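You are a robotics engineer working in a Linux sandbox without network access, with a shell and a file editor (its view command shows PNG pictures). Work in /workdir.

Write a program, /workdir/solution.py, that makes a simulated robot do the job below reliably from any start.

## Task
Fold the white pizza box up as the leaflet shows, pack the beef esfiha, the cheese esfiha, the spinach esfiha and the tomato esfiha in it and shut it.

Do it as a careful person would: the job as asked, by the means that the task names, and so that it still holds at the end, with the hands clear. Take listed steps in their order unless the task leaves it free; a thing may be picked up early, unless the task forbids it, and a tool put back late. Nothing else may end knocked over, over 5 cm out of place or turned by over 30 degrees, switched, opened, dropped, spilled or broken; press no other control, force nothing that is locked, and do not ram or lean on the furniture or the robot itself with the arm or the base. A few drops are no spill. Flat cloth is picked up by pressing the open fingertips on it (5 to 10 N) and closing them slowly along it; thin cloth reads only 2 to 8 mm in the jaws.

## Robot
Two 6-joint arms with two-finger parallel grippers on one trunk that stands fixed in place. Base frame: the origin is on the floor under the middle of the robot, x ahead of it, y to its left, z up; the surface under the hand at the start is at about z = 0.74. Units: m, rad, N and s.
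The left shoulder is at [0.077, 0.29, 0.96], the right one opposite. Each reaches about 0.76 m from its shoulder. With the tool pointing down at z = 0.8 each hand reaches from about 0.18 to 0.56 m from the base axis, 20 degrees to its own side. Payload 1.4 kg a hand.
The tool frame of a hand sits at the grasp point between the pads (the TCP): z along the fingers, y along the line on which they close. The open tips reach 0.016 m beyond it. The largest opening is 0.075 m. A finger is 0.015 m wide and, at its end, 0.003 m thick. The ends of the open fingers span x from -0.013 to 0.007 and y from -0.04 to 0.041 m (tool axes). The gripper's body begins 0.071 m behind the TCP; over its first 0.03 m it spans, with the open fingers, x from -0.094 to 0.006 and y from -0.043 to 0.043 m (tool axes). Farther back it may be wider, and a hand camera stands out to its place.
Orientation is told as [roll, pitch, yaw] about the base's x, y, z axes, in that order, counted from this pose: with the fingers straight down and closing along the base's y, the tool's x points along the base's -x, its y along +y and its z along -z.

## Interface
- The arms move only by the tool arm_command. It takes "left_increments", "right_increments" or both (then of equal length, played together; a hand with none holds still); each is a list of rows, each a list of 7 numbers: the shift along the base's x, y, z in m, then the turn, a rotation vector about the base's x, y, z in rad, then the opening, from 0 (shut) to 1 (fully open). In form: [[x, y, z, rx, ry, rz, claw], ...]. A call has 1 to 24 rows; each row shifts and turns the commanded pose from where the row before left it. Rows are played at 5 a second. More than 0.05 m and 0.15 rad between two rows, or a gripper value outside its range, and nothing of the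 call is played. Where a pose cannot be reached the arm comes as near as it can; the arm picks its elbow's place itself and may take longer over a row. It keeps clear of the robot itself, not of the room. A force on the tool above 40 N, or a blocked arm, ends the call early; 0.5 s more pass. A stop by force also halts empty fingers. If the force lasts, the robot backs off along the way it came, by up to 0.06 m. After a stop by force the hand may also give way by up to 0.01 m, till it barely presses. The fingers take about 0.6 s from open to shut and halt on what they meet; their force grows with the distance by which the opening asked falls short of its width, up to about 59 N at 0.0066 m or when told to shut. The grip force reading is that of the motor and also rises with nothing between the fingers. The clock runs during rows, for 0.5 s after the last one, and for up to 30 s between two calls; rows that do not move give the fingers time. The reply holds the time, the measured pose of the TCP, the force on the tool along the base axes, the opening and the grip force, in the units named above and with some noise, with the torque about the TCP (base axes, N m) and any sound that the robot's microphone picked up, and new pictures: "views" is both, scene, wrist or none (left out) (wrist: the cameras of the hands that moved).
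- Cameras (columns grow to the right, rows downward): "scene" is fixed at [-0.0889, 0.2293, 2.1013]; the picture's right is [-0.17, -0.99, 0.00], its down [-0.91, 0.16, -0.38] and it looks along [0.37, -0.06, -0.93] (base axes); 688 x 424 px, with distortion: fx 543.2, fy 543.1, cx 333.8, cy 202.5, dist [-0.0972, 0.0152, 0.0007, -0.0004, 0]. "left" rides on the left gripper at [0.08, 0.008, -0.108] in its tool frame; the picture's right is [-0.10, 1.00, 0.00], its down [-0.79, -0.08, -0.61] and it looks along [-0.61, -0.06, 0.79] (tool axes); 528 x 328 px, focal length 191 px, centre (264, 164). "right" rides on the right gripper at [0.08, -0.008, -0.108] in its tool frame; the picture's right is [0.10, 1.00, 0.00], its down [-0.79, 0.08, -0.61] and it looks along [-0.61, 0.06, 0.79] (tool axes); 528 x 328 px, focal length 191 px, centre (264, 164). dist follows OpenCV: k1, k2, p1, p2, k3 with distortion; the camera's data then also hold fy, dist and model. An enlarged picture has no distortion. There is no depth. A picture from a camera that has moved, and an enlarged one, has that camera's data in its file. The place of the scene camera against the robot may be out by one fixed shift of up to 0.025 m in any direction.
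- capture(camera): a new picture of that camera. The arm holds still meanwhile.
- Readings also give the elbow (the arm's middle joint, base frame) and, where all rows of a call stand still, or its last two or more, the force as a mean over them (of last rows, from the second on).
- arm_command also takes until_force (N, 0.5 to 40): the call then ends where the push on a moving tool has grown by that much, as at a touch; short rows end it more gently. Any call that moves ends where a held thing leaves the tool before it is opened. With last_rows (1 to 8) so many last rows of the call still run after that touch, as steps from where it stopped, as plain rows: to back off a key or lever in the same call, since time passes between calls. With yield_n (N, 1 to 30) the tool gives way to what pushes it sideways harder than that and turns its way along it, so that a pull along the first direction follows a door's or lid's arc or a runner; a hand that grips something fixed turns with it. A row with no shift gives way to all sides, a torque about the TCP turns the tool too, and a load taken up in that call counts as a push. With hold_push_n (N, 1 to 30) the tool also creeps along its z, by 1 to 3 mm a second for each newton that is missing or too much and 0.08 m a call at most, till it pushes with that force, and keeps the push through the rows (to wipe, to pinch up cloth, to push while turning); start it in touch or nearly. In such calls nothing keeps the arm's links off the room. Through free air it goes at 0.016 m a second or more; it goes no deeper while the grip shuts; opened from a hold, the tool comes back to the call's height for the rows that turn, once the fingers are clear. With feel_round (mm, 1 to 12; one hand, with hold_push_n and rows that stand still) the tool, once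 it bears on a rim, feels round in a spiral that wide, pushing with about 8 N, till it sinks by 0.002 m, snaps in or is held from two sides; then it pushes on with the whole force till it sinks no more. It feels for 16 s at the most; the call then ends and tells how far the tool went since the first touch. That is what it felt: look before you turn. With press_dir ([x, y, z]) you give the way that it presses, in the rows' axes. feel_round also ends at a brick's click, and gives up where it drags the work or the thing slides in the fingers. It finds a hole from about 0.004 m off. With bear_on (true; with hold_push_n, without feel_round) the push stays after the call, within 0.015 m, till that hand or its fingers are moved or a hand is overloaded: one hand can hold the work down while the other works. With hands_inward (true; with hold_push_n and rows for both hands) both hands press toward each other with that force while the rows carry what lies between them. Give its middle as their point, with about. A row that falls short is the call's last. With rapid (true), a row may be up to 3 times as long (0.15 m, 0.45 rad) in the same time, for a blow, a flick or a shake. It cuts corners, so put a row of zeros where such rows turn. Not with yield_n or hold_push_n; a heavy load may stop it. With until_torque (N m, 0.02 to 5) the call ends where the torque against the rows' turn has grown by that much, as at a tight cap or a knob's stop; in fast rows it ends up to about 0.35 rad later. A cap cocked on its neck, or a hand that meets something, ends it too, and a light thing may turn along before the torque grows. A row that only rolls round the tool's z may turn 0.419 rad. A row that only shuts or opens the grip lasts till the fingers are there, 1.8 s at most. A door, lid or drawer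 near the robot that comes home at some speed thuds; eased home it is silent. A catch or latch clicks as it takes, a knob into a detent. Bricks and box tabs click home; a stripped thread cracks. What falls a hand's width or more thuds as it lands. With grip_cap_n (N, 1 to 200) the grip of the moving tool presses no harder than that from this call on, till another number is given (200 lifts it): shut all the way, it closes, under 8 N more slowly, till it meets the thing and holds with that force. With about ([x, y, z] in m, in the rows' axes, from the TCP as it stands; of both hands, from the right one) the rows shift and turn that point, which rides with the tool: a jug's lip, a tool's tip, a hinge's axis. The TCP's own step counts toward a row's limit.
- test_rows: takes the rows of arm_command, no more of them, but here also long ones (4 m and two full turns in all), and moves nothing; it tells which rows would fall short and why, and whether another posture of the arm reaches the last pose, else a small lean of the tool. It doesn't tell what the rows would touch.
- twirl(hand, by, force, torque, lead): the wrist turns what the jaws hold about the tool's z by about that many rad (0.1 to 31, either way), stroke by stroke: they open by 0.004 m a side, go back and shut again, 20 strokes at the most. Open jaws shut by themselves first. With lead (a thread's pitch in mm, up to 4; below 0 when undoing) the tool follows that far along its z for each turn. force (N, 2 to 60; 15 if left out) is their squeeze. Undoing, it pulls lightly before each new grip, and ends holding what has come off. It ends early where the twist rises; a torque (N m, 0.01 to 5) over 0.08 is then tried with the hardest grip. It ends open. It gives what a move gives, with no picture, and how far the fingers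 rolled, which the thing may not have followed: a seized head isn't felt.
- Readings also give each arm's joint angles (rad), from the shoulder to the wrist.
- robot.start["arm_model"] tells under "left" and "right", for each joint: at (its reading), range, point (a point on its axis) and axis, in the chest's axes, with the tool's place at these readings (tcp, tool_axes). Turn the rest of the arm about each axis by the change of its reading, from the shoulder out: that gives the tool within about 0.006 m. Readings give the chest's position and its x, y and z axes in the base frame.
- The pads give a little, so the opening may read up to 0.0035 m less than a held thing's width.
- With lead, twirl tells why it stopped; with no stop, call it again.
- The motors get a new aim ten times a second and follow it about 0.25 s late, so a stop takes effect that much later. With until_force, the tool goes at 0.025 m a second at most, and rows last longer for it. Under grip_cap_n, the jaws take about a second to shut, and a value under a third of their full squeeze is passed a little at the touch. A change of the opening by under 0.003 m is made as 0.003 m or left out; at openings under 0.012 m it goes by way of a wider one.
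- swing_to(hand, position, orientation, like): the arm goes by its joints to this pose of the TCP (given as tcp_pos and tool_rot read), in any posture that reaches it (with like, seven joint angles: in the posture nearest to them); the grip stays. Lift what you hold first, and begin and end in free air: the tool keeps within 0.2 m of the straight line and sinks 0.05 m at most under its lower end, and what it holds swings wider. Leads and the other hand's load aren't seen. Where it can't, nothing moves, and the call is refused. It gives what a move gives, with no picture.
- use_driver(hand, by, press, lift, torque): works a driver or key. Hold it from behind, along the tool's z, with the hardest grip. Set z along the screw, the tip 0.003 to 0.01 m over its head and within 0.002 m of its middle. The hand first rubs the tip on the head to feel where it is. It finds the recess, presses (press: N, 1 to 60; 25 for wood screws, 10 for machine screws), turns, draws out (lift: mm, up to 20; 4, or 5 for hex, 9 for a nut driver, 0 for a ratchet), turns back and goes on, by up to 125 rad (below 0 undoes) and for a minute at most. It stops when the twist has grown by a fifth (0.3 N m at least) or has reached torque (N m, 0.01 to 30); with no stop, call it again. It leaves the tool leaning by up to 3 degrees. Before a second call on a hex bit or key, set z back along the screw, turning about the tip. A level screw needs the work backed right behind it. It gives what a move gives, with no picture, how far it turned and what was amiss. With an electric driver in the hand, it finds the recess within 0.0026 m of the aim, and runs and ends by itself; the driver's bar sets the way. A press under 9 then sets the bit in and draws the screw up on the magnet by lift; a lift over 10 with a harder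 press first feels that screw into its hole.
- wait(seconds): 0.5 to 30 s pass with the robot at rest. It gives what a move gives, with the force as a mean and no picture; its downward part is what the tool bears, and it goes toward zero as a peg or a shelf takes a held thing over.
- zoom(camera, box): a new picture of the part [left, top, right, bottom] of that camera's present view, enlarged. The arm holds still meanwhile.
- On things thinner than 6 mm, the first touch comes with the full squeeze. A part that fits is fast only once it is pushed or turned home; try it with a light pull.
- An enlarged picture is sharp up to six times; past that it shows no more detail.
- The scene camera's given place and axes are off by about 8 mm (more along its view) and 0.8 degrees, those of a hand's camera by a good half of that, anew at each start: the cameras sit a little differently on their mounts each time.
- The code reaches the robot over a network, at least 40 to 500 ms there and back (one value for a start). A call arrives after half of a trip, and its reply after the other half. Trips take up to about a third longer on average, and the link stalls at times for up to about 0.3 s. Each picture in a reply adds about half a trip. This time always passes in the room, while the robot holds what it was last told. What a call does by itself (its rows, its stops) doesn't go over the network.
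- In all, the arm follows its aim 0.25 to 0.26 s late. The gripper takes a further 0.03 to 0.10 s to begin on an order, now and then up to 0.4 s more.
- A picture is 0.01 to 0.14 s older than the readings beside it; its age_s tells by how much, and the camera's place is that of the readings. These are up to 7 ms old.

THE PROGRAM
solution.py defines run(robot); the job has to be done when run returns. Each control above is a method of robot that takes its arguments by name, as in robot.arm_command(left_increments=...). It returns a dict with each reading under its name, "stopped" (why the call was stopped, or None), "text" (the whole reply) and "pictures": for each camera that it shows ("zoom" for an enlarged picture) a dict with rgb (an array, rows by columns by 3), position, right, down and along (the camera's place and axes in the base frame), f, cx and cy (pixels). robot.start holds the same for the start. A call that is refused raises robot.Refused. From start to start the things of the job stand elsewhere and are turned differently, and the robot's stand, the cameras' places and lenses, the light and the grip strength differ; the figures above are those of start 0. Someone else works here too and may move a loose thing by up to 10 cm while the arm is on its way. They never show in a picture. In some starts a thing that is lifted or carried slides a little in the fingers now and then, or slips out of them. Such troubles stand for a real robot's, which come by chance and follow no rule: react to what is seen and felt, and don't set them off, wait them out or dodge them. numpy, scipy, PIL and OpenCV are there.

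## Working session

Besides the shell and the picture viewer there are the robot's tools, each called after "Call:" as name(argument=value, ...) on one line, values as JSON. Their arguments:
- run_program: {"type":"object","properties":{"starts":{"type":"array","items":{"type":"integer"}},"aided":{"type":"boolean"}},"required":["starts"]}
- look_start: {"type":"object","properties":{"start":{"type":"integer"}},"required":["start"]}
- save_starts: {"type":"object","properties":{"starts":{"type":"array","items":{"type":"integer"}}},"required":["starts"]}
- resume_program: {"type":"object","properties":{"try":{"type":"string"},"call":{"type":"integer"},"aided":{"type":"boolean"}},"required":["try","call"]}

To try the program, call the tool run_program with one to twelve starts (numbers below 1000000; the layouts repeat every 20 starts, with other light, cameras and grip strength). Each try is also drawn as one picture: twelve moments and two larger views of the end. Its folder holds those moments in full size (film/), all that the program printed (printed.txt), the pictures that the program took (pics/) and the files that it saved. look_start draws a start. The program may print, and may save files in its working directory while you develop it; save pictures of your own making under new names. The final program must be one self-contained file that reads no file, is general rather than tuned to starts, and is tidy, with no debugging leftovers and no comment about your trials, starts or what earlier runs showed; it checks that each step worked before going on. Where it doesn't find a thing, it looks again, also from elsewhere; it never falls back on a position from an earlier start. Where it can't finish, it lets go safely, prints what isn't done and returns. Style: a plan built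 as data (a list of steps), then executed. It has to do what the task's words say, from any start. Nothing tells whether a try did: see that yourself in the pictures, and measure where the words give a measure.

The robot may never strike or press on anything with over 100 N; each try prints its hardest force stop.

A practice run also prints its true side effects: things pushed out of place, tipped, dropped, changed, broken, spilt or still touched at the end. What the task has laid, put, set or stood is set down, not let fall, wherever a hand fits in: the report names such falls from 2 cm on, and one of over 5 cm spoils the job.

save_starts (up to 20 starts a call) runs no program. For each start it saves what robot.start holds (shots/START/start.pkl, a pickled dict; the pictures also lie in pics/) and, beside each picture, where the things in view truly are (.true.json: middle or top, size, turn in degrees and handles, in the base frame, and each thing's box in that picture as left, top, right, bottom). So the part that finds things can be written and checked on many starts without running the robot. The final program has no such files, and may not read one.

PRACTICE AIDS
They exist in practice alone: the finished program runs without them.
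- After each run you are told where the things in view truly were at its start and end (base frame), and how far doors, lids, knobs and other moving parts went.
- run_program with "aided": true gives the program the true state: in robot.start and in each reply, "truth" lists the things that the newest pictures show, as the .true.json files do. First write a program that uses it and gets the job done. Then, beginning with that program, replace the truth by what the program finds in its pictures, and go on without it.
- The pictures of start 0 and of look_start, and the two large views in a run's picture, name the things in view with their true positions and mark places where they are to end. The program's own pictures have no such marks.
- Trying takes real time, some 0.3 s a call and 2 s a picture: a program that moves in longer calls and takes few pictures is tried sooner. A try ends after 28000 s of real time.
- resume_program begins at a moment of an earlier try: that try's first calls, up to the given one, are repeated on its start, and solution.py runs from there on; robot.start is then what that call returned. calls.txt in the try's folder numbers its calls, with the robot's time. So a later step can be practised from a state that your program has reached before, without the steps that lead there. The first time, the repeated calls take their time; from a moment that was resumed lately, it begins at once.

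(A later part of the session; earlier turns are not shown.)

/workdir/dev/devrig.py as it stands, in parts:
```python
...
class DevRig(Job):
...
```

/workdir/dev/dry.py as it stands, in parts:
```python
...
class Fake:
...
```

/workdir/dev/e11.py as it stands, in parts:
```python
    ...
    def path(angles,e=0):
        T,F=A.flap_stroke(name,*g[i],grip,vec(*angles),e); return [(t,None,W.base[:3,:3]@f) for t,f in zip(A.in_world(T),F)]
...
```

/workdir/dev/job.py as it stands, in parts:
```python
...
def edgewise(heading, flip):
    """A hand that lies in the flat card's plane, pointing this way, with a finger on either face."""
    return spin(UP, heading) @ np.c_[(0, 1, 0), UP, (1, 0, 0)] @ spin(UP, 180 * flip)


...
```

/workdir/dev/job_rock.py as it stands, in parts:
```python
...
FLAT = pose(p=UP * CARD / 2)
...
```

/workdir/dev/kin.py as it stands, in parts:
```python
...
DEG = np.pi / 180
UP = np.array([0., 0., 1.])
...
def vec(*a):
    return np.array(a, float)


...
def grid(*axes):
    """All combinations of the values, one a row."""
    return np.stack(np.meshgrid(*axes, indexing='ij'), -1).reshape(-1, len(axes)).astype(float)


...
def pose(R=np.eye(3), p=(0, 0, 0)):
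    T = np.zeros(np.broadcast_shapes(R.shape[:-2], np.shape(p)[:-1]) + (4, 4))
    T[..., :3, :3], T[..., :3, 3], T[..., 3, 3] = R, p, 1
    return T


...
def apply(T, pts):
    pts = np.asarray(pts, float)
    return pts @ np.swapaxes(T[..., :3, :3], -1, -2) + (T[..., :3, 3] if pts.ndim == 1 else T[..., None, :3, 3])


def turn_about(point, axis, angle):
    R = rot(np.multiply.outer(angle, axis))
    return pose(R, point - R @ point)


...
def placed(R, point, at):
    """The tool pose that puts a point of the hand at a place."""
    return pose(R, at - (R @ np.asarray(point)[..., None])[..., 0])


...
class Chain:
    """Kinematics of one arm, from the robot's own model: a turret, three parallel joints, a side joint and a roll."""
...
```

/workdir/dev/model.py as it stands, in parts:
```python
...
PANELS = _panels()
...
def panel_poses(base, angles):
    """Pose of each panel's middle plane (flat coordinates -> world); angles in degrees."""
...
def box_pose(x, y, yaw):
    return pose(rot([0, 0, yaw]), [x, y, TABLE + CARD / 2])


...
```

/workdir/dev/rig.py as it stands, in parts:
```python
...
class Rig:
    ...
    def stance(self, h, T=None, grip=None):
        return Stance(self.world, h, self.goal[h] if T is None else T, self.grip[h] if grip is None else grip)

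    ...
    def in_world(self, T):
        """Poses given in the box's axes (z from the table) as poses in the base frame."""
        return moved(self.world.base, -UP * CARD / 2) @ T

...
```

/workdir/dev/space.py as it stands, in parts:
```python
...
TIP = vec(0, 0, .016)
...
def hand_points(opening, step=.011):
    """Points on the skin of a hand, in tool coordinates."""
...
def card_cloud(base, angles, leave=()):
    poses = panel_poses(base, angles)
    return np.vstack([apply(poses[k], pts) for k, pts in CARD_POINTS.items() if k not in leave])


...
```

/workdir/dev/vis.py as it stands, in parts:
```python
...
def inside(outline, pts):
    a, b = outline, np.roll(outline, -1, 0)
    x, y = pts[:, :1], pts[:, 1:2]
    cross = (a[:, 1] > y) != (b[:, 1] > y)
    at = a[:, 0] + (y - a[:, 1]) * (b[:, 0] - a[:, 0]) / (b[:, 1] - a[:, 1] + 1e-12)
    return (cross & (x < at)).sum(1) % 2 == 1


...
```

```bash
cd /workdir/dev && cat model.py world.py devrig.py dry.py t29.py e17.py b.sh
```

```text
from kin import *

TABLE = 0.74
CARD = 0.003


def _panels():
    """The die-cut in mm: name -> (parent, hinge point, hinge axis, outline). u across, v toward the lid."""
    def both(half):
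        return half + [(-u, v) for u, v in half[::-1]]
    P = {
        'base': (None, (0, 0), (1, 0), both([(91.5, -96.6), (91.5, 96.6)])),
        'front': ('base', (0, -96.6), (-1, 0), both([(91.6, -144.5), (91.6, -96.6)])),
        'top': ('front', (0, -144.5), (-1, 0), both([(88.5, -151.4), (88.5, -144.5)])),
        'inner': ('top', (0, -151.4), (-1, 0), both([(33, -197), (35, -200), (65.5, -200), (67.5, -197), (85.8, -197), (88.5, -151.4)])),
        'back': ('base', (0, 96.6), (1, 0), both([(90.4, 96.6), (90.4, 144.7)])),
        'lid': ('back', (0, 144.7), (1, 0), both([(87, 144.7), (87, 327.5)])),
        'flap': ('lid', (0, 327.5), (1, 0), both([(82, 327.5), (70.6, 366.7)])),
    }
    for s, tag in ((-1, 'N'), (1, 'F')):
        def side(pts):
            return [(s * u, v) for u, v in pts][::s]
        P['side' + tag] = ('base', (s * 91.5, 0), (0, -s), side([(91.5, -93.3), (139.2, -93.3), (139.2, 93.3), (91.5, 93.3)]))
        P['fear' + tag] = ('side' + tag, (s * 116, -93.2), (-1, 0), side([(94.3, -152.8), (127, -152.8), (137.3, -133), (137.3, -93.2), (94.3, -93.2)]))
        P['bear' + tag] = ('side' + tag, (s * 116, 93.2), (1, 0), side([(94.3, 93.2), (137.3, 93.2), (137.3, 128.4), (127.2, 148.4), (94.3, 148.4)]))
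        P['wing' + tag] = ('lid', (s * 87, 236), (0, -s), side([(87, 150.8), (94.5, 152.2), (103, 157.8), (110.7, 166.9), (119, 179.3), (126.6, 194), (126.6, 304.5), (87, 320)]))
    return {k: (p, vec(*h, 0) / 1000, vec(*a, 0), np.array(o, float) / 1000) for k, (p, h, a, o) in P.items()}


PANELS = _panels()
FOLDS = [k for k in PANELS if k != 'base']


def panel_poses(base, angles):
    """Pose of each panel's middle plane (flat coordinates -> world); angles in degrees."""
    out = {'base': base}
    for name in FOLDS:
        parent, point, axis, _ = PANELS[name]
        out[name] = out[parent] @ turn_about(point, axis, np.radians(angles.get(name, 0)))
    return out


def box_pose(x, y, yaw):
    return pose(rot([0, 0, yaw]), [x, y, TABLE + CARD / 2])


def hand_shapes(opening):
    """Convex parts of a hand, in tool coordinates."""
    cuts = [grid((-.006, .007), (0, .002), (.016,)), grid((-.036, .007), (0, .008), (-.014,)),
            np.r_[grid((-.075, .008), (0,), (-.05,)), grid((-.075, -.004), (.035,), (-.055,))], grid((-.094, .008), (0, .035), (-.068,))]
    fingers = [(np.r_[a, b] + [0, opening / 2, 0]) * [1, s, 1] for a, b in zip(cuts, cuts[1:]) for s in (-1, 1)]
    return fingers + [grid((-.094, .008), (-.052, .052), (-.062, -.085)), grid((-.09, -.012), (-.033, .033), (-.085, -.18)),
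                      grid((-.02, .08), (-.012, .012), (-.125, -.135)), grid((.065, .11), (-.022, .022), (-.095, -.14))]
from vis import *

HANDS = ('left', 'right')
ARM = {'left': 0, 'right': 30}
SCENE, BOX, FOLD, STATES = 60, 66, 72, 72 + len(FOLDS)
PLAY = vec(.25, .12, .15, .3, .35, .3) * DEG
APEX = vec(.005, .001, .0155)


class World:
    """A Kalman filter over the arms' errors, the cameras' mounts, the box's pose and its folds."""

    def __init__(self, start):
        self.chain = {h: Chain(start, h) for h in HANDS}
        self.mount = {h: inv(read_pose(start, h)) @ View(start['pictures'][h]).given for h in HANDS}
        self.q = {h: self.chain[h].at.copy() for h in HANDS}
        self.seen_at = dict(self.q)
        self.opening = {h: .075 for h in HANDS}
        self.read = {h: read_pose(start, h) for h in HANDS}
        self.x = np.zeros(STATES)
        arm = np.r_[vec(1.3, 1.5, 1.5, 3, 1.5, 3) * DEG, vec(1, 1, 1, 1, 1, .7) * DEG, vec(0, .08, .15, 1, 2, 0) * DEG, PLAY, [.003] * 3, [.4 * DEG] * 3]
        self.P = np.diag(np.r_[arm, arm, [.015] * 3, [.8 * DEG] * 3, np.zeros(STATES - BOX)] ** 2)
        for h in HANDS:
            self.x[ARM[h] + 12:ARM[h] + 18] = vec(0, .1, .1, .4, -.5, 0) * DEG
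            s, along = slice(ARM[h] + 24, ARM[h] + 27), self.mount[h][:3, 2]
            self.P[s, s] += np.outer(along, along) * .006 ** 2
        along = start['pictures']['scene']['along']
        self.P[SCENE:SCENE + 3, SCENE:SCENE + 3] += np.outer(along, along) * .015 ** 2
        self.base = box_pose(.4, .15, 0)
        self.angles = dict.fromkeys(FOLDS, 0.)

    def note(self, reply):
        for h in HANDS:
            self.q[h] = np.array(reply[h + '_joint angles'])[JOINTS]
            self.opening[h], self.read[h] = reply[h + '_opening'], read_pose(reply, h)

    def _terms(self, h, q):
        """How the joints' true angles depend on the state: offset, slope, sag under gravity, play."""
        ch = self.chain[h]
        F = ch.frames(q)
        P = [apply(f, p) for f, p in zip(F, ch.points)]
        masses = [(1.3, (P[1] + P[2]) / 2), (.9, (P[2] + P[3]) / 2), (.45, (P[3] + P[4]) / 2), (.4, P[5]), (.7, apply(F[5] @ ch.tool, [-.04, 0, -.1]))]
        load = [np.cross(sum(9.81 * m * (c - P[j]) for m, c in masses[max(j - 1, 0):]), F[j][..., :3, :3] @ ch.axes[j])[..., 2] for j in range(6)]
        return np.stack([np.ones_like(q), q - vec(.5, .7, 1.3, .9, 1.57, 0), np.stack(load, -1), np.ones_like(q)], -2)

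    def joint_error(self, h, q):
        return (self._terms(h, q) * self.x[ARM[h]:ARM[h] + 24].reshape(4, 6)).sum(-2)

    def true_of(self, h, T, q):
        """Where the tool truly is when it reads T at the joint angles q."""
        ch = self.chain[h]
        return ch.forward(q + self.joint_error(h, q)) @ inv(ch.forward(q)) @ T

    def tool(self, h):
        return self.true_of(h, self.read[h], self.q[h])

    def command_for(self, h, true):
        """The joint readings at which the joints truly stand at these angles."""
        return true - self.joint_error(h, true - self.joint_error(h, true))

    def camera_mount(self, h):
        return nudged(self.mount[h], self.x[ARM[h] + 24:ARM[h] + 30])

    def view(self, camera, pic):
        """A view, placed as well as is known, and the Jacobian of its pose."""
        v, A = View(pic), np.zeros((6, STATES))
        if camera == 'scene':
            v.T = nudged(v.given, self.x[SCENE:BOX])
            A[:, SCENE:BOX] = np.eye(6)
        else:
            q, i = self.q[camera], ARM[camera]
            keep = np.exp(-np.abs(q - self.seen_at[camera]) / .6 - .05)
            self.seen_at[camera] = q
            s = slice(i + 18, i + 24)
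            self.x[s] *= keep
            self.P[s] *= keep[:, None]
            self.P[:, s] *= keep
            self.P[s, s] += np.diag(PLAY ** 2 * (1 - keep ** 2))
            tool = self.true_of(camera, v.given @ inv(self.mount[camera]), q)
            v.T = tool @ self.camera_mount(camera)
            J = self.chain[camera].jacobian(q + self.joint_error(camera, q), v.T[:3, 3])
            A[:, i:i + 24] = np.tile(J, 4) * self._terms(camera, q).ravel()
            A[:, i + 24:i + 30] = np.kron(np.eye(2), tool[:3, :3])
        v.A, v.camera = A, camera
        self._hide_arms(v)
        return v

    def _hide_arms(self, v):
        mask = np.zeros(v.hidden.shape, 'u1')
        for h in HANDS:
            tool, ch = self.tool(h), self.chain[h]
            parts = [apply(tool, s) for s in hand_shapes(self.opening[h])]
            if h == v.camera:
                parts = parts[:-2]
            else:
                P = [apply(f, p) for f, p in zip(ch.frames(self.q[h] + self.joint_error(h, self.q[h])), ch.points)]
                ball = grid(*[(-.036, .036)] * 3)
                parts += [np.r_[a + ball, b + ball] for a, b in zip(P, P[1:] + [apply(tool, [-.045, 0, -.15])])]
            for part in parts:
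                px, depth = v.project(part)
                if (depth > .02).sum() > 2:
                    hull = cv2.convexHull(np.int32(np.clip(px[depth > .02], -5000, 5000)))
                    cv2.fillConvexPoly(mask, hull, 1)
                    cv2.polylines(mask, [hull], True, 1, int(np.clip(.007 * v.f / depth.max(), 3, 40)))
        v.hidden = mask > 0

    def doubt(self, shift=0., turn=0., **folds):
        """Allows for the box having moved (m, degrees); folds: name=(angle, spread), in degrees."""
        self.P[[BOX, BOX + 1, BOX + 5], [BOX, BOX + 1, BOX + 5]] += vec(shift, shift, turn * DEG) ** 2
        for name, (angle, spread) in folds.items():
            i = FOLD + FOLDS.index(name)
            self.angles[name], self.P[i], self.P[:, i] = self.angles[name] if angle is None else angle, 0, 0
            self.P[i, i] = (spread * DEG) ** 2

    def fit(self, views, tries=0):
        w, U = np.linalg.eigh(self.P)
        L = U * np.sqrt(np.maximum(w, 0))
        A = np.vstack([v.A for v in views] + [np.eye(STATES)[BOX:]])
        noise = np.eye(len(A), 6 * len(views)) * np.tile([.0003] * 3 + [.08 * DEG] * 3, len(views))
        fit = Fit(views, self.base, self.angles, np.hstack([A @ L, noise]))
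        fit.gain = L @ fit.basis[:, :STATES].T
        return fit.search(tries) if tries else fit.refine()

    def accept(self, fit):
        self.x[:BOX] += (fit.gain @ fit.z)[:BOX]
        self.P = self.P - fit.gain @ (np.eye(len(fit.z)) - fit.cov) @ fit.gain.T
        self.base, self.angles = fit.base, fit.angles

    def correct(self, d, H, K):
        self.x[:BOX] += d[:BOX]
        self.base, self.P = nudged(self.base, d[BOX:]), self.P - K @ H @ self.P

    def touched(self, h, point, too_high):
        """Learns from a point of a hand, in the base frame, that was believed higher than it is."""
        q, H = self.q[h], np.zeros((1, STATES))
        H[0, ARM[h]:ARM[h] + 24] = np.tile(self.chain[h].jacobian(q + self.joint_error(h, q), point)[2], 4) * self._terms(h, q).ravel()
        K = self.P @ H.T / (H @ self.P @ H.T + .0005 ** 2)
        self.correct(-K[:, 0] * too_high, H, K)

    def see_tips(self, h, pic):
        """Places the hand's camera against the open fingertips, seen before a bright ground."""
        v = View(pic, self.camera_mount(h))
        tips = (APEX + [0, self.opening[h] / 2, 0]) * vec((1, -1, 1), (1, 1, 1))
        seen = []
        for px in v.project(tips)[0]:
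            x0, y0 = np.maximum(np.int32(px - 50), 0)
            patch = v.gray[y0:y0 + 100, x0:x0 + 100]
            dark, light = np.percentile(patch, [2, 70])
            _, label = cv2.connectedComponents(np.uint8(patch < dark + .3 * (light - dark)))
            finger = label == label[-1, patch[-1].argmin()]
            top = np.flatnonzero(finger.any(1))[0]
            if top < 2 or light < 1.4 * dark:
                return False
            seen += [x0 + np.nonzero(finger[top:top + 4])[1].mean(), y0 + top - .8]

        def shown(d):
            v.T = nudged(self.camera_mount(h), d)
            return v.project(tips)[0].ravel()
        s, d, H = slice(ARM[h] + 24, ARM[h] + 30), np.zeros(STATES), np.zeros((4, STATES))
        for _ in range(3):
            H[:, s] = np.array([(shown(d[s] + e) - shown(d[s])) / 1e-4 for e in np.eye(6) * 1e-4]).T
            K = self.P @ H.T @ np.linalg.inv(H @ self.P @ H.T + np.eye(4) * .7 ** 2)
            d = K @ (seen - shown(d[s]) + H @ d)
        self.tip_miss = seen - shown(d[s])
        if np.abs(self.tip_miss).max() > 3:
            return False
        self.correct(d, H, K)
        return True
from devlib import *
from job import *
import pickle, os, time
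np.set_printoptions(linewidth=200, suppress=True, precision=1)
class DevRig(Job):
    def __init__(self, robot, resume=None):
        self.log=[]; self.n=0; self.n_img=0; self.quiet=False
        if resume:
            d=pickle.load(open(resume,'rb'))
            class Fake: start=d['start']
            Job.__init__(self,Fake); self.robot=robot; self.start=d['start']
            for k,v in d['world'].items(): setattr(self.world,k,v)
            for k,v in d['rig'].items(): setattr(self,k,v)
            self.grip={h:min(g,WIDE) for h,g in self.grip.items()}
            if 'left_tcp_pos' in robot.start: self.last=robot.start; self.world.note(robot.start)
        else:
            Job.__init__(self,robot); self.start=robot.start
    def mark(self,name):
        w={k:v for k,v in vars(self.world).items() if k not in('chain',)}
        r={k:v for k,v in vars(self).items() if k not in('robot','world','log','start','n_img')}
        pickle.dump(dict(start=self.start,world=w,rig=r),open(f'state_{self.n}.pkl','wb')); print(f'== {name} @call {self.n}')
    def call(self,name,**kw):
        before=dict(x=self.world.x.copy(),P=self.world.P.astype('f4'),base=self.world.base.copy(),angles=dict(self.world.angles),seen_at=dict(self.world.seen_at)) if name in('capture','zoom') else None
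        r=Job.call(self,name,**kw); self.n+=1
        self.log.append((self.n,name,{k:v for k,v in kw.items() if 'incr' not in k},{k:v for k,v in r.items() if k!='pictures'},before,r.get('pictures'),{h:a.copy() for h,a in self.aim.items()}))
        self.reply=r
        if r.get('stopped'): print('STOP',self.n,r['stopped'][:90])
        for line in r['text'].split('\n'):
            if any(w in line.lower() for w in('sound','click','thud','heard','out of reach')): print('HEARD',self.n,line.replace('hand out of reach, approached as far as the arm can','')[:150])
        if 'out of reach' in r['text']:
            self.short=getattr(self,'short',0)+1
            if self.short>2: self.save(); raise SystemExit
        return r
    def look(self,*cameras,**kw):
        T0={h:self.world.tool(h) for h in HANDS}
        f=Job.look(self,*cameras,**kw)
        cv2.imwrite(f'fit_{self.n:03d}.jpg',np.hstack([cv2.resize(draw(v,f.base,f.angles),(528,328)) for v in f.views])[...,::-1])
        if not self.quiet: print('look',self.n,'%.2f'%f.share,*[str((self.world.tool(h)-T0[h])[:3,3]*1000) for h in cameras if h in HANDS],{k:round(a) for k,a in f.angles.items() if abs(a)>2})
        return f
    def tip(self,h,point=TIP):
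        B=true_box(self.reply); B=self.world.base if B is None else B
        return (apply(inv(B)@self.tool(h),point)+[0,0,CARD/2])*1000
    def say(self,tag,*hands):
        B=true_box(self.reply); T=things(self.reply).get('white pizza box',{})
        s='' if B is None else 'box%s t%s'%(np.r_[(B-self.world.base)[:2,3]*1000,np.degrees(rotvec(B[:3,:3]@self.world.base[:3,:3].T)[2])],T.get('tilt'))
        print(self.n,tag,*['%s%s F%s'%(h[0],self.tip(h),np.round(self.last.get(h+'_mean force',self.last[h+'_force']))) for h in hands],s,{k:round(a) for k,a in true_angles(self.reply).items() if abs(a)>1})
    def angs(self):
        old=getattr(self,'_angs',{}); new=true_angles(self.reply); ch={k:a for k,a in new.items() if abs(a-old.get(k,0))>1}
        self._angs={**old,**ch}; return ' '.join('%s=%d'%(k,round(a)) for k,a in ch.items())
    def trace(self,tag,h,point,extra):
        if tag in getattr(self,'mute',()): return
        if h is None: print(tag,extra); return
        B=true_box(self.reply); 
        print(self.n,tag,h[0],self.tip(h,point),'F',np.round(self.world.base[:3,:3].T@self.last[h+'_force']),extra,self.angs(),'' if B is None else (B-self.world.base)[:2,3]*1000)
    def see(self,*cameras):
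        q=self.quiet; self.quiet=True; f=Job.see(self,*cameras); self.quiet=q
        B=true_box(self.reply); W=self.world
        print(self.n,'see',cameras[0][0],'%.2f'%f.share,'' if B is None else np.r_[(W.base-B)[:3,3]*1000,np.degrees(rotvec(W.base[:3,:3]@B[:3,:3].T)[2])],' '.join('%s=%d(%+d)'%(k,round(a),round(W.angles[k]-a)) for k,a in true_angles(self.reply).items() if abs(a-getattr(self,'_angs',{}).get(k,0))>1 or abs(W.angles[k]-a)>2)); self.angs()
        if getattr(self,'cheat',True): sync(self)
        return f
    def steps(self,*steps):
        try:
            for name,*args in steps:
                print('##',name,*args); getattr(self,name)(*args); self.mark(name)
        finally: self.save()
    def save(self):
        pickle.dump(self.log,open('log.pkl','wb'))
def calibrate(A):
    W=A.world; W.base=true_box(A.start)
    park={'left':pose(down(30),[0.25,0.5,.95]),'right':pose(down(0),[0.3,-0.3,.95])}
    A.go('right',park['right'])
    for h,ps in (('left',[(0,.08,.14,down(-30)),(0,.05,.04,down(0)),(-.02,0,.1,down(60)),(0,0,.08,down(-80))]),('right',[(0,-.08,.14,down(70,20,70)),(0,-.06,.04,down(70,20,70)),(0,-.12,.08,down(10,10,70))])):
        for i,p in enumerate(ps):
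            A.go(h,A.at(*p),WIDE); A.look(h,tries=2)
            if i==1:
                ok=W.see_tips(h,A.call('zoom',camera=h,box=[170,110,358,227])['pictures']['zoom']); print('tips',ok,W.tip_miss,W.x[ARM[h]+24:ARM[h]+27]*1000)
        A.go(h,pose(A.goal[h][:3,:3],A.goal[h][:3,3]+[0,0,.08])); A.go(h,park[h])

def sync(A):
    B=true_box(A.reply)
    if B is not None: A.world.base=B
    A.world.angles.update(true_angles(A.reply))

def resumed(robot,run,n):
    import glob
    A=DevRig(robot,resume=glob.glob(f'/workdir/runs/{run:03d}_*/state_{n}.pkl')[0]); A.reply=robot.start; sync(A); A.angs(); return A

def peek(A,h,p,half=25):
    v=View(A.call('capture',camera=h)['pictures'][h]); v.T=A.world.tool(h)@A.world.camera_mount(h)
    x,y=v.project(apply(A.in_world(np.eye(4)),np.array([p])))[0][0]
    return A.call('zoom',camera=h,box=[int(x-half*1.6),int(y-half),int(x+half*1.6),int(y+half)])['pictures']['zoom']
from devrig import *
class Fake:
    def __init__(s,n): s.start=pickle.load(open(f'/workdir/shots/{n}/start.pkl','rb'))
class Dry(DevRig):
    """No robot: the arms do just what they are told."""
    def call(s,name,**kw):
        s.n+=1; s.rows=getattr(s,'rows',[]); s.rows.append((s.n,name,kw,{h:s.aim[h].copy() for h in HANDS}))
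        for h in HANDS: s.world.q[h]=s.world.chain[h].solve(s.aim[h])[0]; s.world.read[h]=s.aim[h].copy()
        s.reply={}; return {'stopped':None,'text':''}
    def feel(s,*a): pass
    def see(s,*a): pass
    def mark(s,*a): pass
    def save(s): pass
    def trace(s,tag,h,p,extra):
        if h is None: print(tag,extra)
from dry import *
import sys
class Stop(Exception): pass
class D(DevRig):
    def trace(s,tag,h,p,extra):
        print(*[round(float(e),2) if np.isscalar(e) and not isinstance(e,str) else e for e in extra],end=' | '); raise Stop
A=D(Fake(17),resume='/workdir/runs/049_start17/state_223.pkl'); W=A.world; a0=dict(W.angles,front=90,top=85,inner=95,fearN=90,fearF=90)
for x,y,yaw in [(.398,.155,10),(.36,.15,0),(.42,.12,0)]:
    W.base=box_pose(x,y,yaw*DEG); print((x,y,yaw))
    for name,args,ang in (('raise_lid',(),{}),)+tuple((n,a,dict(back=44,lid=l)) for n,a in (('crease_wing',('wingN',)),('crease_wing',('wingF',)),('squeeze_wing',('wingN',)),('squeeze_wing',('wingF',)),('crease_flap',())) for l in (9,)):
        W.angles=dict(a0,**ang); t=time.time()
        try: getattr(A,name)(*args)
        except Stop: print(name,*args,'%.1fs'%(time.time()-t))
def run(robot):
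    A=resumed(robot,49,223); W=A.world; h='left'; name='bearF'; A.mute=('felt',)
    side,hinge,axis,_=PANELS[name]
    def P(a): return panel_poses(FLAT,{side:90})[side]@turn_about(hinge,axis,np.radians(a))@placed(spin(UP,12)@np.c_[(0,1,0),-UP,(-1,0,0)],TIP,vec(.118,hinge[1]+.035,0))
    try:
        hold=A.at(-.004,-.057,.003,down(45,35,45))
        A.begin(h,A.in_world(moved(P(73),UP*.05)),.03,hold,18)
        for a,t in ((100,0),(100,30),(100,120),(100,300)):
            r=true_angles(A.reply)[name]
            A.work(h,P(r),grips=.03); A.work(h,np.array([P(r)]*4),grips=0); A.work(h,P(a))
            for _ in range(t//30): A.call('wait',seconds=30)
            b=true_angles(A.reply)[name]
            A.work(h,P(r+5)); A.work(h,np.array([P(r+5)]*4),grips=.04); c=true_angles(A.reply)[name]; A.call('wait',seconds=20); print(t,r,b,c,true_angles(A.reply)[name])
    finally: A.save()
#!/bin/bash
cd /workdir/dev
cat kin.py model.py vis.py world.py space.py rig.py job.py devlib.py devrig.py "$@" | grep -vE '^from (devrig|kin|vis|model|job|devlib|world|rig|food|seq|space|find) import' > ../solution.py
python3 -m py_compile ../solution.py
```

```bash
cd /workdir/dev && cat kin.py; ls /workdir /workdir/start0 /workdir/start0/pics
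```

```text
from functools import lru_cache

import cv2
import numpy as np
from scipy.spatial import ConvexHull, cKDTree
from scipy.spatial.transform import Rotation

DEG = np.pi / 180
UP = np.array([0., 0., 1.])
DOWN = np.diag([-1., 1., -1.])
JOINTS = [0, 1, 3, 4, 5, 6]


def vec(*a):
    return np.array(a, float)


def unit(v):
    return np.asarray(v, float) / np.linalg.norm(v)


def dot(a, b):
    return (a * b).sum(-1)


def grid(*axes):
    """All combinations of the values, one a row."""
    return np.stack(np.meshgrid(*axes, indexing='ij'), -1).reshape(-1, len(axes)).astype(float)


def rot(turn):
    turn = np.array(turn, float)
    return Rotation.from_rotvec(turn.reshape(-1, 3)).as_matrix().reshape(turn.shape[:-1] + (3, 3))


def spin(axis, degrees):
    return rot(np.multiply.outer(np.radians(degrees), axis))


def rotvec(R):
    return Rotation.from_matrix(R).as_rotvec()


def pose(R=np.eye(3), p=(0, 0, 0)):
    T = np.zeros(np.broadcast_shapes(R.shape[:-2], np.shape(p)[:-1]) + (4, 4))
    T[..., :3, :3], T[..., :3, 3], T[..., 3, 3] = R, p, 1
    return T


def inv(T):
    return np.linalg.inv(T)


def apply(T, pts):
    pts = np.asarray(pts, float)
    return pts @ np.swapaxes(T[..., :3, :3], -1, -2) + (T[..., :3, 3] if pts.ndim == 1 else T[..., None, :3, 3])


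def turn_about(point, axis, angle):
    R = rot(np.multiply.outer(angle, axis))
    return pose(R, point - R @ point)


def moved(T, by):
    return pose(T[..., :3, :3], T[..., :3, 3] + by)


def placed(R, point, at):
    """The tool pose that puts a point of the hand at a place."""
    return pose(R, at - (R @ np.asarray(point)[..., None])[..., 0])


def down(yaw=0., tilt=0., toward=0.):
    """Fingers down, turned by yaw, then leant so that they point toward a compass direction (degrees)."""
    return spin(UP, toward) @ spin((0, -1, 0), tilt) @ spin(UP, np.subtract(yaw, toward)) @ DOWN


def read_pose(reply, hand):
    return pose(Rotation.from_euler('xyz', reply[hand + '_tool_rot']).as_matrix() @ DOWN, reply[hand + '_tcp_pos'])


class Chain:
    """Kinematics of one arm, from the robot's own model: a turret, three parallel joints, a side joint and a roll."""

    def __init__(self, start, hand):
        model = start['arm_model'][hand]
        self.at, self.range = np.array(model['at'])[JOINTS], np.array(model['range'])[JOINTS]
        self.points = np.array(model['point'])[JOINTS] + start['chest position']
        self.axes = np.array([unit(model['axis'][j]) for j in JOINTS])
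        u, _, vt = np.linalg.svd(np.array(model['tool_axes']).T)
        self.tool = pose(u @ vt, np.array(model['tcp']) + start['chest position'])
        self.upright = self.frames(vec(0, 0, 0, 0, np.pi / 2, 0))
        self.stack = np.array([apply(f, p) for f, p in zip(self.upright, self.points)])
        self.stack[4, 0], self.stack[5] = self.stack[5, 0], (self.upright[5] @ self.tool)[:3, 3]

    def frames(self, q):
        T, out = np.eye(4), []
        for j in range(6):
            T = T @ turn_about(self.points[j], self.axes[j], q[..., j] - self.at[j])
            out.append(T)
        return out

    def forward(self, q):
        return self.frames(q)[5] @ self.tool

    def jacobian(self, q, point):
        """How a point that rides on the hand shifts, and how the hand turns, with each joint."""
        F = self.frames(q)
        axes = np.array([f[:3, :3] @ a for f, a in zip(F, self.axes)])
        points = np.array([apply(f, p) for f, p in zip(F, self.points)])
        return np.vstack([np.cross(axes, point - points).T, axes.T])

    def solve(self, T):
        """The joint angles for tool poses, and the reach that is to spare."""
        out, upper, fore, wrist, hand = np.diff(self.stack, axis=0)
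        x, y, z, p = np.moveaxis(T[..., :3, :], -1, 0)
        to = p - hand[2] * z - hand[0] * x - self.stack[0]
        heading = np.arctan2(to[..., 1], to[..., 0])
        ahead = np.stack([np.cos(heading), np.sin(heading), 0 * heading], -1)
        side, pitch = np.cross(UP, ahead), np.arctan2(dot(z, ahead), z[..., 2])
        a, b = dot(to, ahead) - out[0] - wrist[2] * np.sin(pitch), to[..., 2] - out[2] - wrist[2] * np.cos(pitch)
        l1, l2 = upper[2], np.linalg.norm(fore)
        bend = np.arccos(np.clip((a * a + b * b - l1 * l1 - l2 * l2) / (2 * l1 * l2), -1, 1))
        lean = np.arctan2(a, b) - np.arctan2(l2 * np.sin(bend), l1 + l2 * np.cos(bend))
        elbow = bend + np.arctan2(-fore[0], fore[2])
        pin = ahead * np.cos(pitch)[..., None] - UP * np.sin(pitch)[..., None]
        sense = np.sign(self.axes[0][2])
        q = [sense * heading, lean, elbow, (pitch - lean - elbow + np.pi) % (2 * np.pi) - np.pi,
             np.arccos(np.clip(sense * dot(z, side), -1, 1)), sense * np.arctan2(-dot(pin, y), dot(pin, x))]
        return np.stack(q, -1), l1 + l2 - np.hypot(a, b)
/workdir:
__pycache__
dev
pics
runs
shots
solution.py
start0

/workdir/start0:
pics

/workdir/start0/pics:
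000_left.json
000_left.png
000_right.json
000_right.png
000_scene.json
000_scene.png
```

```bash
cd /workdir && ls runs/049_start17 runs/049_start17/film | head -50; cat dev/vis.py
```

```text
runs/049_start17:
calls.txt
film
film.png
log.pkl
printed.txt
solution.py
state_214.pkl
state_223.pkl

runs/049_start17/film:
00_311s.png
01_311s.png
02_329s.png
03_329s.png
04_329s.png
05_347s.png
06_347s.png
07_366s.png
08_366s.png
09_366s.png
10_381s.png
11_381s.png
from model import *


class View:
    """A picture with its camera; T is the present belief of the camera's pose."""

    def __init__(self, pic, T=None, hidden=None):
        u, _, vt = np.linalg.svd(np.c_[pic['right'], pic['down'], pic['along']])
        self.given = pose(u @ vt, pic['position'])
        self.T = self.given.copy() if T is None else T
        self.f, self.c = float(pic['f']), vec(pic['cx'] - .5, pic['cy'] - .5)
        self.rgb = np.ascontiguousarray(pic['rgb'])
        self.size = vec(*self.rgb.shape[1::-1])
        if pic.get('dist') is not None:
            K = np.array([[self.f, 0, self.c[0]], [0, pic.get('fy', self.f), self.c[1]], [0, 0, 1]])
            flat = np.array([[self.f, 0, self.c[0]], [0, self.f, self.c[1]], [0, 0, 1]])
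            self.rgb = cv2.undistort(self.rgb, K, np.asarray(pic['dist'], float), None, flat)
        self.gray = cv2.GaussianBlur(self.rgb.astype('f4').mean(2), (0, 0), .7) + 25
        self.hidden = np.zeros(self.gray.shape, bool) if hidden is None else hidden
        self._near = None

    def project(self, pts):
        q = apply(inv(self.T), pts)
        return q[..., :2] / np.maximum(q[..., 2:], 1e-3) * self.f + self.c, q[..., 2]

    def rays(self, px):
        d = (np.asarray(px, float) - self.c) / self.f
        return np.concatenate([d, np.ones(d.shape[:-1] + (1,))], -1) @ self.T[:3, :3].T

    def on_level(self, px, z):
        d = self.rays(px)
        return self.T[:3, 3] + d * ((z - self.T[2, 3]) / d[..., 2:])

    def sees(self, px, depth, rim=3):
        ok = (depth > .02) & (px >= rim).all(-1) & (px < self.size - 1 - rim).all(-1)
        i = np.clip(px, 0, self.size - 1).astype(int)
        return ok & ~self.hidden[i[..., 1], i[..., 0]]

    def nearness(self):
        """Distance to the nearest edge, for 16 directions of the way from bright to dark."""
        if self._near is None:
            g = np.log(cv2.GaussianBlur(self.gray, (0, 0), .8))
            gx, gy = cv2.Sobel(g, cv2.CV_32F, 1, 0) / 8, cv2.Sobel(g, cv2.CV_32F, 0, 1) / 8
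            edge = (cv2.Canny(np.int16(gx * 4000), np.int16(gy * 4000), 50, 110, L2gradient=True) > 0) & ~self.hidden
            way = np.arctan2(-gy, -gx)
            self._near = np.array([cv2.distanceTransform(np.uint8(~(edge & (np.cos(way - a) > .92))), cv2.DIST_L2, 3)
                                   for a in np.arange(16) * np.pi / 8])
        return self._near


def _rim_points(step=.006):
    """Points along the cut edges of the card: panel, place, outward direction."""
    names, pts, outs = [], [], []
    loops = [(k, p[3], 1) for k, p in PANELS.items()]
    loops += [('base', vec((a, -92), (b, -92), (b, -87.7), (a, -87.7)) / 1000, -1) for a, b in ((32, 68.2), (-68.2, -32))]
    for name, o, sign in loops:
        nxt = np.roll(o, -1, 0)
        sign *= np.sign((o[:, 0] * nxt[:, 1] - o[:, 1] * nxt[:, 0]).sum())
        kin = [k for k, p in PANELS.items() if p[0] == name or k == PANELS[name][0]]
        for a, b in zip(o, nxt):
            length = np.linalg.norm(b - a)
            n = max(1, int(round(length / step)))
            out = sign * vec((b - a)[1], -(b - a)[0]) / length
            for t in (np.arange(n) + .5) / n if length > .004 else []:
                p = a + t * (b - a)
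                if not any(inside(PANELS[k][3], p[None] + out * .0008)[0] for k in kin):
                    names.append(name), pts.append([*p, 0]), outs.append([*out, 0])
    return np.array(names), np.array(pts), np.array(outs)


def inside(outline, pts):
    a, b = outline, np.roll(outline, -1, 0)
    x, y = pts[:, :1], pts[:, 1:2]
    cross = (a[:, 1] > y) != (b[:, 1] > y)
    at = a[:, 0] + (y - a[:, 1]) * (b[:, 0] - a[:, 0]) / (b[:, 1] - a[:, 1] + 1e-12)
    return (cross & (x < at)).sum(1) % 2 == 1


RIM_PANEL, RIM_POINT, RIM_OUT = _rim_points()


def lineage(name):
    return [] if name == 'base' else [name] + lineage(PANELS[name][0])


RIM_MOVED_BY = np.array([[k in lineage(n) for k in FOLDS] for n in RIM_PANEL])


def card_along(poses, eye, pts):
    """For the ray from the eye through each point: where (1 = at the point) it meets each panel, or inf."""
    out = np.full((len(pts), len(poses)), np.inf)
    for j, (name, T) in enumerate(poses.items()):
        e, q = apply(inv(T), eye), apply(inv(T), pts)
        t = e[2] / (e[2] - q[:, 2] + 1e-12)
        hit = (t > 0) & inside(PANELS[name][3], e[:2] + t[:, None] * (q[:, :2] - e[:2]))
        out[hit, j] = t[hit]
    return out


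def rim_in_view(view, base, angles):
    """The card's edges as this view should show them, with how they move with the camera, the box and its folds."""
    poses = panel_poses(base, angles)
    eye = view.T[:3, 3]
    P, out, up = np.zeros((3,) + RIM_POINT.shape)
    own = np.zeros((len(P), len(poses)), bool)
    for j, (name, T) in enumerate(poses.items()):
        m = own[:, j] = RIM_PANEL == name
        P[m], out[m], up[m] = apply(T, RIM_POINT[m]), RIM_OUT[m] @ T[:3, :3].T, T[:3, 2]
    ray = P - eye
    dist = np.linalg.norm(ray, axis=1)
    across = np.cross(ray, np.cross(out, up))
    across *= (np.sign((across * out).sum(1)) / np.linalg.norm(across, axis=1))[:, None]
    P = P - up * (CARD / 2 * np.sign((ray * up).sum(1)))[:, None]
    px, depth = view.project(P)
    keep = view.sees(px, depth)
    t = card_along(poses, eye, P - across * .0005)
    keep &= ~((t < 1 - .002 / dist[:, None]) & ~own).any(1)
    t = card_along(poses, eye, P + across * np.maximum(3 * dist / view.f, .004)[:, None])
    t[own] = np.inf
    gap = (t.min(1) - 1) * dist
    keep &= gap > .006
    P, px, depth, out, up, across = P[keep], px[keep], depth[keep], out[keep], up[keep], across[keep]
    R = view.T[:3, :3]
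    lens = (R.T[None, :2] - ((px - view.c) / view.f)[:, :, None] * R[:, 2]) * (view.f / depth)[:, None, None]
    along = np.einsum('nij,nj->ni', lens, np.cross(out, up))
    normal = along[:, ::-1] * [1, -1] / np.linalg.norm(along, axis=1)[:, None]
    normal *= np.sign(np.einsum('ni,nij,nj->n', normal, lens, across))[:, None]
    I = np.eye(3)
    moves = [np.broadcast_to(-a, P.shape) for a in I] + [np.cross(P - eye, a) for a in I]
    moves += [np.broadcast_to(a, P.shape) for a in I] + [np.cross(a, P - base[:3, 3]) for a in I]
    for j, name in enumerate(FOLDS):
        T, (_, point, axis, _) = poses[name], PANELS[name]
        moves.append(np.cross(T[:3, :3] @ axis, P - apply(T, point)) * RIM_MOVED_BY[keep, j:j + 1])
    return dict(px=px, normal=normal, free=np.isinf(gap[keep]), panel=RIM_PANEL[keep], P=P, idx=np.flatnonzero(keep), out=np.einsum('nij,nj->ni', lens, out), J=lens @ np.stack(moves, -1))


def edge_offsets(view, rim, reach):
    """How far along its normal each rim point finds an edge, and how clear that edge is."""
    s = np.arange(-np.ceil(reach) - 2, np.ceil(reach) + 2.1, .5)
    n = rim['normal']
    at = rim['px'][:, None, None] + s[:, None, None] * n[:, None, None] + vec(-1.5, 0, 1.5)[:, None] * (n[:, ::-1] * [1, -1])[:, None, None]
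    at = at.reshape(len(n), -1, 2).astype('f4')
    line = cv2.remap(view.gray, at, None, cv2.INTER_LINEAR, borderMode=cv2.BORDER_REPLICATE).reshape(len(n), -1, 3).mean(2)
    blind = cv2.remap(np.uint8(view.hidden), at, None, cv2.INTER_NEAREST).reshape(len(n), -1, 3).any(2)
    drop, s = (line[:, :-4] - line[:, 4:]) / line.mean(1, keepdims=True), s[2:-2]
    drop = np.where(rim['free'][:, None], np.maximum(drop, -.4 * drop), np.abs(drop)) * ~blind[:, 2:-2]
    peak = np.zeros_like(drop, bool)
    peak[:, 1:-1] = (drop[:, 1:-1] >= drop[:, :-2]) & (drop[:, 1:-1] > drop[:, 2:])
    best = np.clip((np.sqrt(drop) * peak * np.exp(-(s / reach) ** 2)).argmax(1), 1, len(s) - 2)
    a, b, c = (drop[np.arange(len(n)), best + k] for k in (-1, 0, 1))
    clear = np.clip((b - .02) / .08, 0, 1) * peak[np.arange(len(n)), best]
    return s[best] + .25 * np.clip((a - c) / (a - 2 * b + c - 1e-9), -1, 1), clear


def nudged(T, d):
    return pose(rot(d[3:6]) @ T[:3, :3], T[:3, 3] + d[:3])


class Fit:
    """Fits the cameras' poses, the box's pose and its folds to the edges in some views.
    spread: a square root of the prior covariance; 6 rows a view, 6 for the box, one a fold."""

    def __init__(self, views, base, angles, spread):
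        self.views, self.starts = views, [v.T.copy() for v in views]
        self.base0, self.angles0 = base, vec(*[angles.get(k, 0) for k in FOLDS])
        u, s, vt = np.linalg.svd(spread, full_matrices=False)
        self.S, self.basis = (u * s)[:, s > 1e-5], vt[s > 1e-5]
        self.set(np.zeros(self.S.shape[1]))

    def set(self, z):
        self.z, d, n = z, self.S @ z, 6 * len(self.views)
        for i, v in enumerate(self.views):
            v.T = nudged(self.starts[i], d[6 * i:])
        self.base = nudged(self.base0, d[n:])
        self.angles = dict(zip(FOLDS, self.angles0 + np.degrees(d[n + 6:])))

    def rims(self):
        out, n = [], 6 * len(self.views)
        for i, v in enumerate(self.views):
            rim = rim_in_view(v, self.base, self.angles)
            rim['J'] = rim['J'] @ np.r_[self.S[6 * i:6 * i + 6], self.S[n:]]
            if len(rim['px']):
                out.append((v, rim))
        return out

    def refine(self, reaches=(8, 6, 4, 3, 2.5, 2, 2)):
        for reach in reaches:
            rows, self.found = [], []
            for v, rim in self.rims():
                off, clear = edge_offsets(v, rim, reach)
                rows.append((np.einsum('ni,nij->nj', rim['normal'], rim['J']), off, clear))
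                self.found.append((v, rim, off, clear))
            if not rows:
                self.score = self.share = 0
                self.cov = np.eye(len(self.z))
                return self
            J, off, clear = (np.concatenate(x) for x in zip(*rows))
            step = np.zeros(len(self.z))
            for scale in (1, .6, .35, .3):
                w = clear / (1 + ((off - J @ step) / (scale * reach)) ** 2) ** 2 / max(1, reach / 2) ** 2
                H = J.T @ (J * w[:, None]) + np.eye(len(step))
                step = np.linalg.solve(H, J.T @ (w * off) - self.z)
            self.set(self.z + step)
        hit = clear * np.exp(-(off - J @ step) ** 2 / 1.5)
        self.share, self.cov = hit.mean(), np.linalg.inv(H)
        self.score = (hit - .35).sum() - .5 * self.z @ self.z
        return self

    def search(self, tries=4, seed=0):
        """Random search over the whole spread, then refinement of the best guesses."""
        rng, best = np.random.default_rng(seed), None
        for attempt in range(tries + 1):
            self.set(np.zeros(len(self.z)))
            if attempt:
                zs = rng.normal(size=(1500, len(self.z)))
                for blur in (14, 10, 7, 5, 4, 3):
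                    cost = (zs ** 2).sum(1) / 400
                    rims = self.rims()
                    for v, rim in rims:
                        pick = rng.permutation(len(rim['px']))[:120]
                        at = rim['px'][pick] + np.einsum('nij,sj->sni', rim['J'][pick], zs - self.z, optimize=True)
                        way = np.round(np.arctan2(*rim['normal'][pick].T[::-1]) * 8 / np.pi).astype(int) % 16
                        x, y = np.clip(at, 0, v.size - 1).astype(int).transpose(2, 0, 1)
                        d = v.nearness()[way, y, x]
                        d = np.where(rim['free'][pick], d, np.minimum(d, v.nearness()[(way + 8) % 16, y, x]))
                        miss = np.where(v.sees(at, np.ones(x.shape), 0), np.minimum(d / blur, 1), .75)
                        cost += miss.mean(1) * len(rim['px']) / sum(len(r['px']) for _, r in rims)
                    top = zs[np.argsort(cost)[:40]]
                    self.set(top[:5].mean(0))
                    zs = top[rng.integers(0, 40, 1500) * rng.integers(0, 40, 1500) // 40]
                    zs = zs + rng.normal(size=(1500, 40)) @ (top - top.mean(0)) * .09 + .03 * rng.normal(size=zs.shape)
                self.set(top[0])
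            self.refine()
            if best is None or self.score > best[0]:
                best = self.score, self.z
        self.set(best[1])
        return self.refine((2,))
```

```bash
cd /workdir/dev && cat > t30.py <<'E'
from dry import *
A=DevRig(Fake(17),resume='/workdir/runs/049_start17/state_223.pkl'); W=A.world; a0=dict(W.angles,front=90,top=85,inner=95,fearN=90,fearF=90)
def room(name,back,lid,ang):
    s=np.sign(PANELS[name][1][0]); parent,hinge,axis,_=PANELS[name]
    g=grid((0,1),-s*vec(-12,0,15,30,45))
    L=panel_poses(FLAT,dict(back=back,lid=lid))['lid']
    P=A.in_world(L@turn_about(hinge,axis,np.radians(ang))[None]@placed(edgewise(-90+g[:,1],g[:,0]),TIP,vec(s*.113,.288,0))[:,None])
    P=np.concatenate([P[:,[0,-2]]@pose(p=-UP*.035),P],1)
    S=A.stance('left',P,.003); r=np.minimum(S.reach,S.body).min(1); i=r.argmax()
    return '%4.0f(%d,%3d)'%(r[i]*1000,g[i,0],g[i,1])
for x,y,yaw in [(.398,.155,10),(.36,.15,0),(.36,.15,15),(.41,.15,0),(.41,.15,25),(.41,.1,25),(.41,.15,40),(.33,.15,0)]:
    W.base=box_pose(x,y,yaw*DEG); print((x,y,yaw))
    for n in('wingN','wingF'): print('  ',n,*[room(n,b,l,np.linspace(0,125,7)) for b,l in((10,5),(25,5),(44,9),(44,30),(60,30),(60,50),(60,70))])
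E
python3 t30.py; python3 - <<'E'
import sys; sys.path.insert(0,'/workdir/dev')
from dry import *
c=Chain(Fake(17).start,'left'); print(np.round(c.stack,3)*1000, np.degrees(c.range))
E
```

```text
(0.398, 0.155, 10)
   wingN   -8(1, 15)   10(1, 15)   21(1,  0)   16(1,-12)  -28(0, 30)  -15(0, 15)  -21(0,  0)
   wingF  -77(0,  0)  -38(0,  0)  -41(1,  0)   -5(1,  0)   11(1, 12)   -8(1, 12)  -46(1, 12)
(0.36, 0.15, 0)
   wingN  -12(1, 30)   11(1, 30)   18(1, 15)   24(1,  0)   -2(1,-12)  -17(0, 15)   -4(0,  0)
   wingF  -81(0,  0)  -63(0,  0)  -52(0,  0)  -18(1,  0)    0(1, 12)    5(1, 12)  -25(1, 12)
(0.36, 0.15, 15)
   wingN  -13(1,  0)  -25(1, 15)   -0(1,  0)   -2(1,  0)  -27(0,  0)    3(0,  0)  -21(0,  0)
   wingF  -46(0,  0)  -17(0,  0)  -38(1,  0)    6(1,  0)   22(1, 12)    4(1, 12)  -48(1, 12)
(0.41, 0.15, 0)
   wingN  -14(1, 30)    6(1, 30)   17(1, 15)   24(1,  0)   -4(1,-12)  -37(0, 30)   -9(0,  0)
   wingF -102(0,  0)  -63(0,  0)  -55(1,  0)  -31(1, 12)   -4(1, 12)  -17(1, 12)  -42(1, 12)
(0.41, 0.15, 25)
   wingN  -44(1, 15)  -36(1,  0)   -0(1,-12)  -20(0, 45)    3(0, 15)   -4(0,  0)  -44(0,-12)
   wingF  -18(0,  0)  -22(0,-15)  -13(1,  0)   23(1,  0)   21(1, 12)  -15(1, 12)  -58(1, 12)
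(0.41, 0.1, 25)
   wingN  -47(1,-12)  -36(1,  0)  -12(1,-12)    6(0, 30)   13(0,  0)  -15(0,-12)  -65(0,  0)
   wingF   -3(0,  0)  -24(1,-15)    7(1,  0)   30(1,  0)   23(1, 12)  -37(1, 12)  -81(1, 12)
(0.41, 0.15, 40)
   wingN  -54(1,-12)  -50(1, 15)  -40(0, 45)   17(0, 15)   24(0,  0)  -12(0,-12)  -66(0,-12)
   wingF    3(0,  0)  -11(1,-15)   19(1,  0)   41(1, 12)   31(1, 12)  -12(1, 12)  -59(1, 12)
(0.33, 0.15, 0)
   wingN  -12(1, 30)    8(1, 30)   16(1, 15)   14(1,  0)   -1(1,-12)  -14(0, 15)   -4(0,  0)
   wingF  -82(0,  0)  -53(0,  0)  -41(0,-15)  -19(1,  0)    4(1,  0)   12(1, 12)   -9(1, 12)
[[  60.  300.  919.]
 [  80.  300.  960.]
 [  80.  300. 1224.]
 [  20.  300. 1469.]
 [  20.  300. 1543.]
 [  64.  300. 1709.]] [[-148.  173.]
 [ -88.  118.]
 [   2.  175.]
 [ -88.   88.]
 [   2.  178.]
 [-118.  118.]]
```

```bash
cd /workdir/dev && cat > t31.py <<'E'
from dry import *
skin=hand_points(.003,.003)
name='wingF'; parent,hinge,axis,_=PANELS[name]
pts=card_cloud(np.eye(4),{},leave=[k for k in PANELS if k not in('lid','flap')])
import space
fine=np.vstack([ (lambda o:(lambda f:f[inside(o,f)])(grid(np.arange(-.09,.09,.001),np.arange(.14,.37,.001),[0])))(PANELS[k][3]) for k in('lid','flap')])
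tree=cKDTree(fine)
for tip in((113,288),(118,290),(119,294)):
  for flip in(0,1):
    out=[]
    for lean in(-24,-12,0,12,24,36):
        T=turn_about(hinge,axis,np.radians([0,20,40,60,90,110,125,135,145]))@placed(edgewise(-90+lean,flip),TIP,vec(*tip,0)/1000)
        d=tree.query(apply(T,skin))[0].min(1)*1000-1.5
        out.append('%d:[%d %d|%d %d %d]'%(lean,d[0],d[1:6].min(),*d[6:]))
    print(tip,flip,'x->u %.0f'%edgewise(-90,flip)[0,0],*out)
E
python3 t31.py
```

```text
(113, 288) 0 x->u 1 -24:[4 -1|-1 -1 -1] -12:[0 -1|-1 -1 -1] 0:[0 -1|-1 -1 -1] 12:[-1 -1|-1 -1 -1] 24:[-1 -1|-1 -1 -1] 36:[-1 -1|-1 -1 -1]
(113, 288) 1 x->u -1 -24:[19 15|11 0 -1] -12:[18 13|0 -1 -1] 0:[18 -1|-1 -1 -1] 12:[6 -1|-1 -1 -1] 24:[-1 -1|-1 -1 -1] 36:[-1 -1|-1 -1 -1]
(118, 290) 0 x->u 1 -24:[9 -1|-1 -1 -1] -12:[0 -1|-1 -1 -1] 0:[0 -1|-1 -1 -1] 12:[-1 -1|-1 -1 -1] 24:[-1 -1|-1 -1 -1] 36:[-1 -1|-1 -1 -1]
(118, 290) 1 x->u -1 -24:[24 20|15 2 -1] -12:[23 18|2 -1 -1] 0:[23 3|0 -1 -1] 12:[8 -1|-1 -1 -1] 24:[0 -1|-1 -1 -1] 36:[-1 -1|-1 -1 -1]
(119, 294) 0 x->u 1 -24:[12 -1|-1 -1 -1] -12:[0 -1|-1 -1 -1] 0:[0 -1|-1 -1 -1] 12:[-1 -1|-1 -1 -1] 24:[-1 -1|-1 -1 -1] 36:[-1 -1|-1 -1 -1]
(119, 294) 1 x->u -1 -24:[25 21|16 3 -1] -12:[24 20|5 2 -1] 0:[24 6|4 0 -1] 12:[12 0|-1 -1 -1] 24:[0 -1|-1 -1 -1] 36:[-1 -1|-1 -1 -1]
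```

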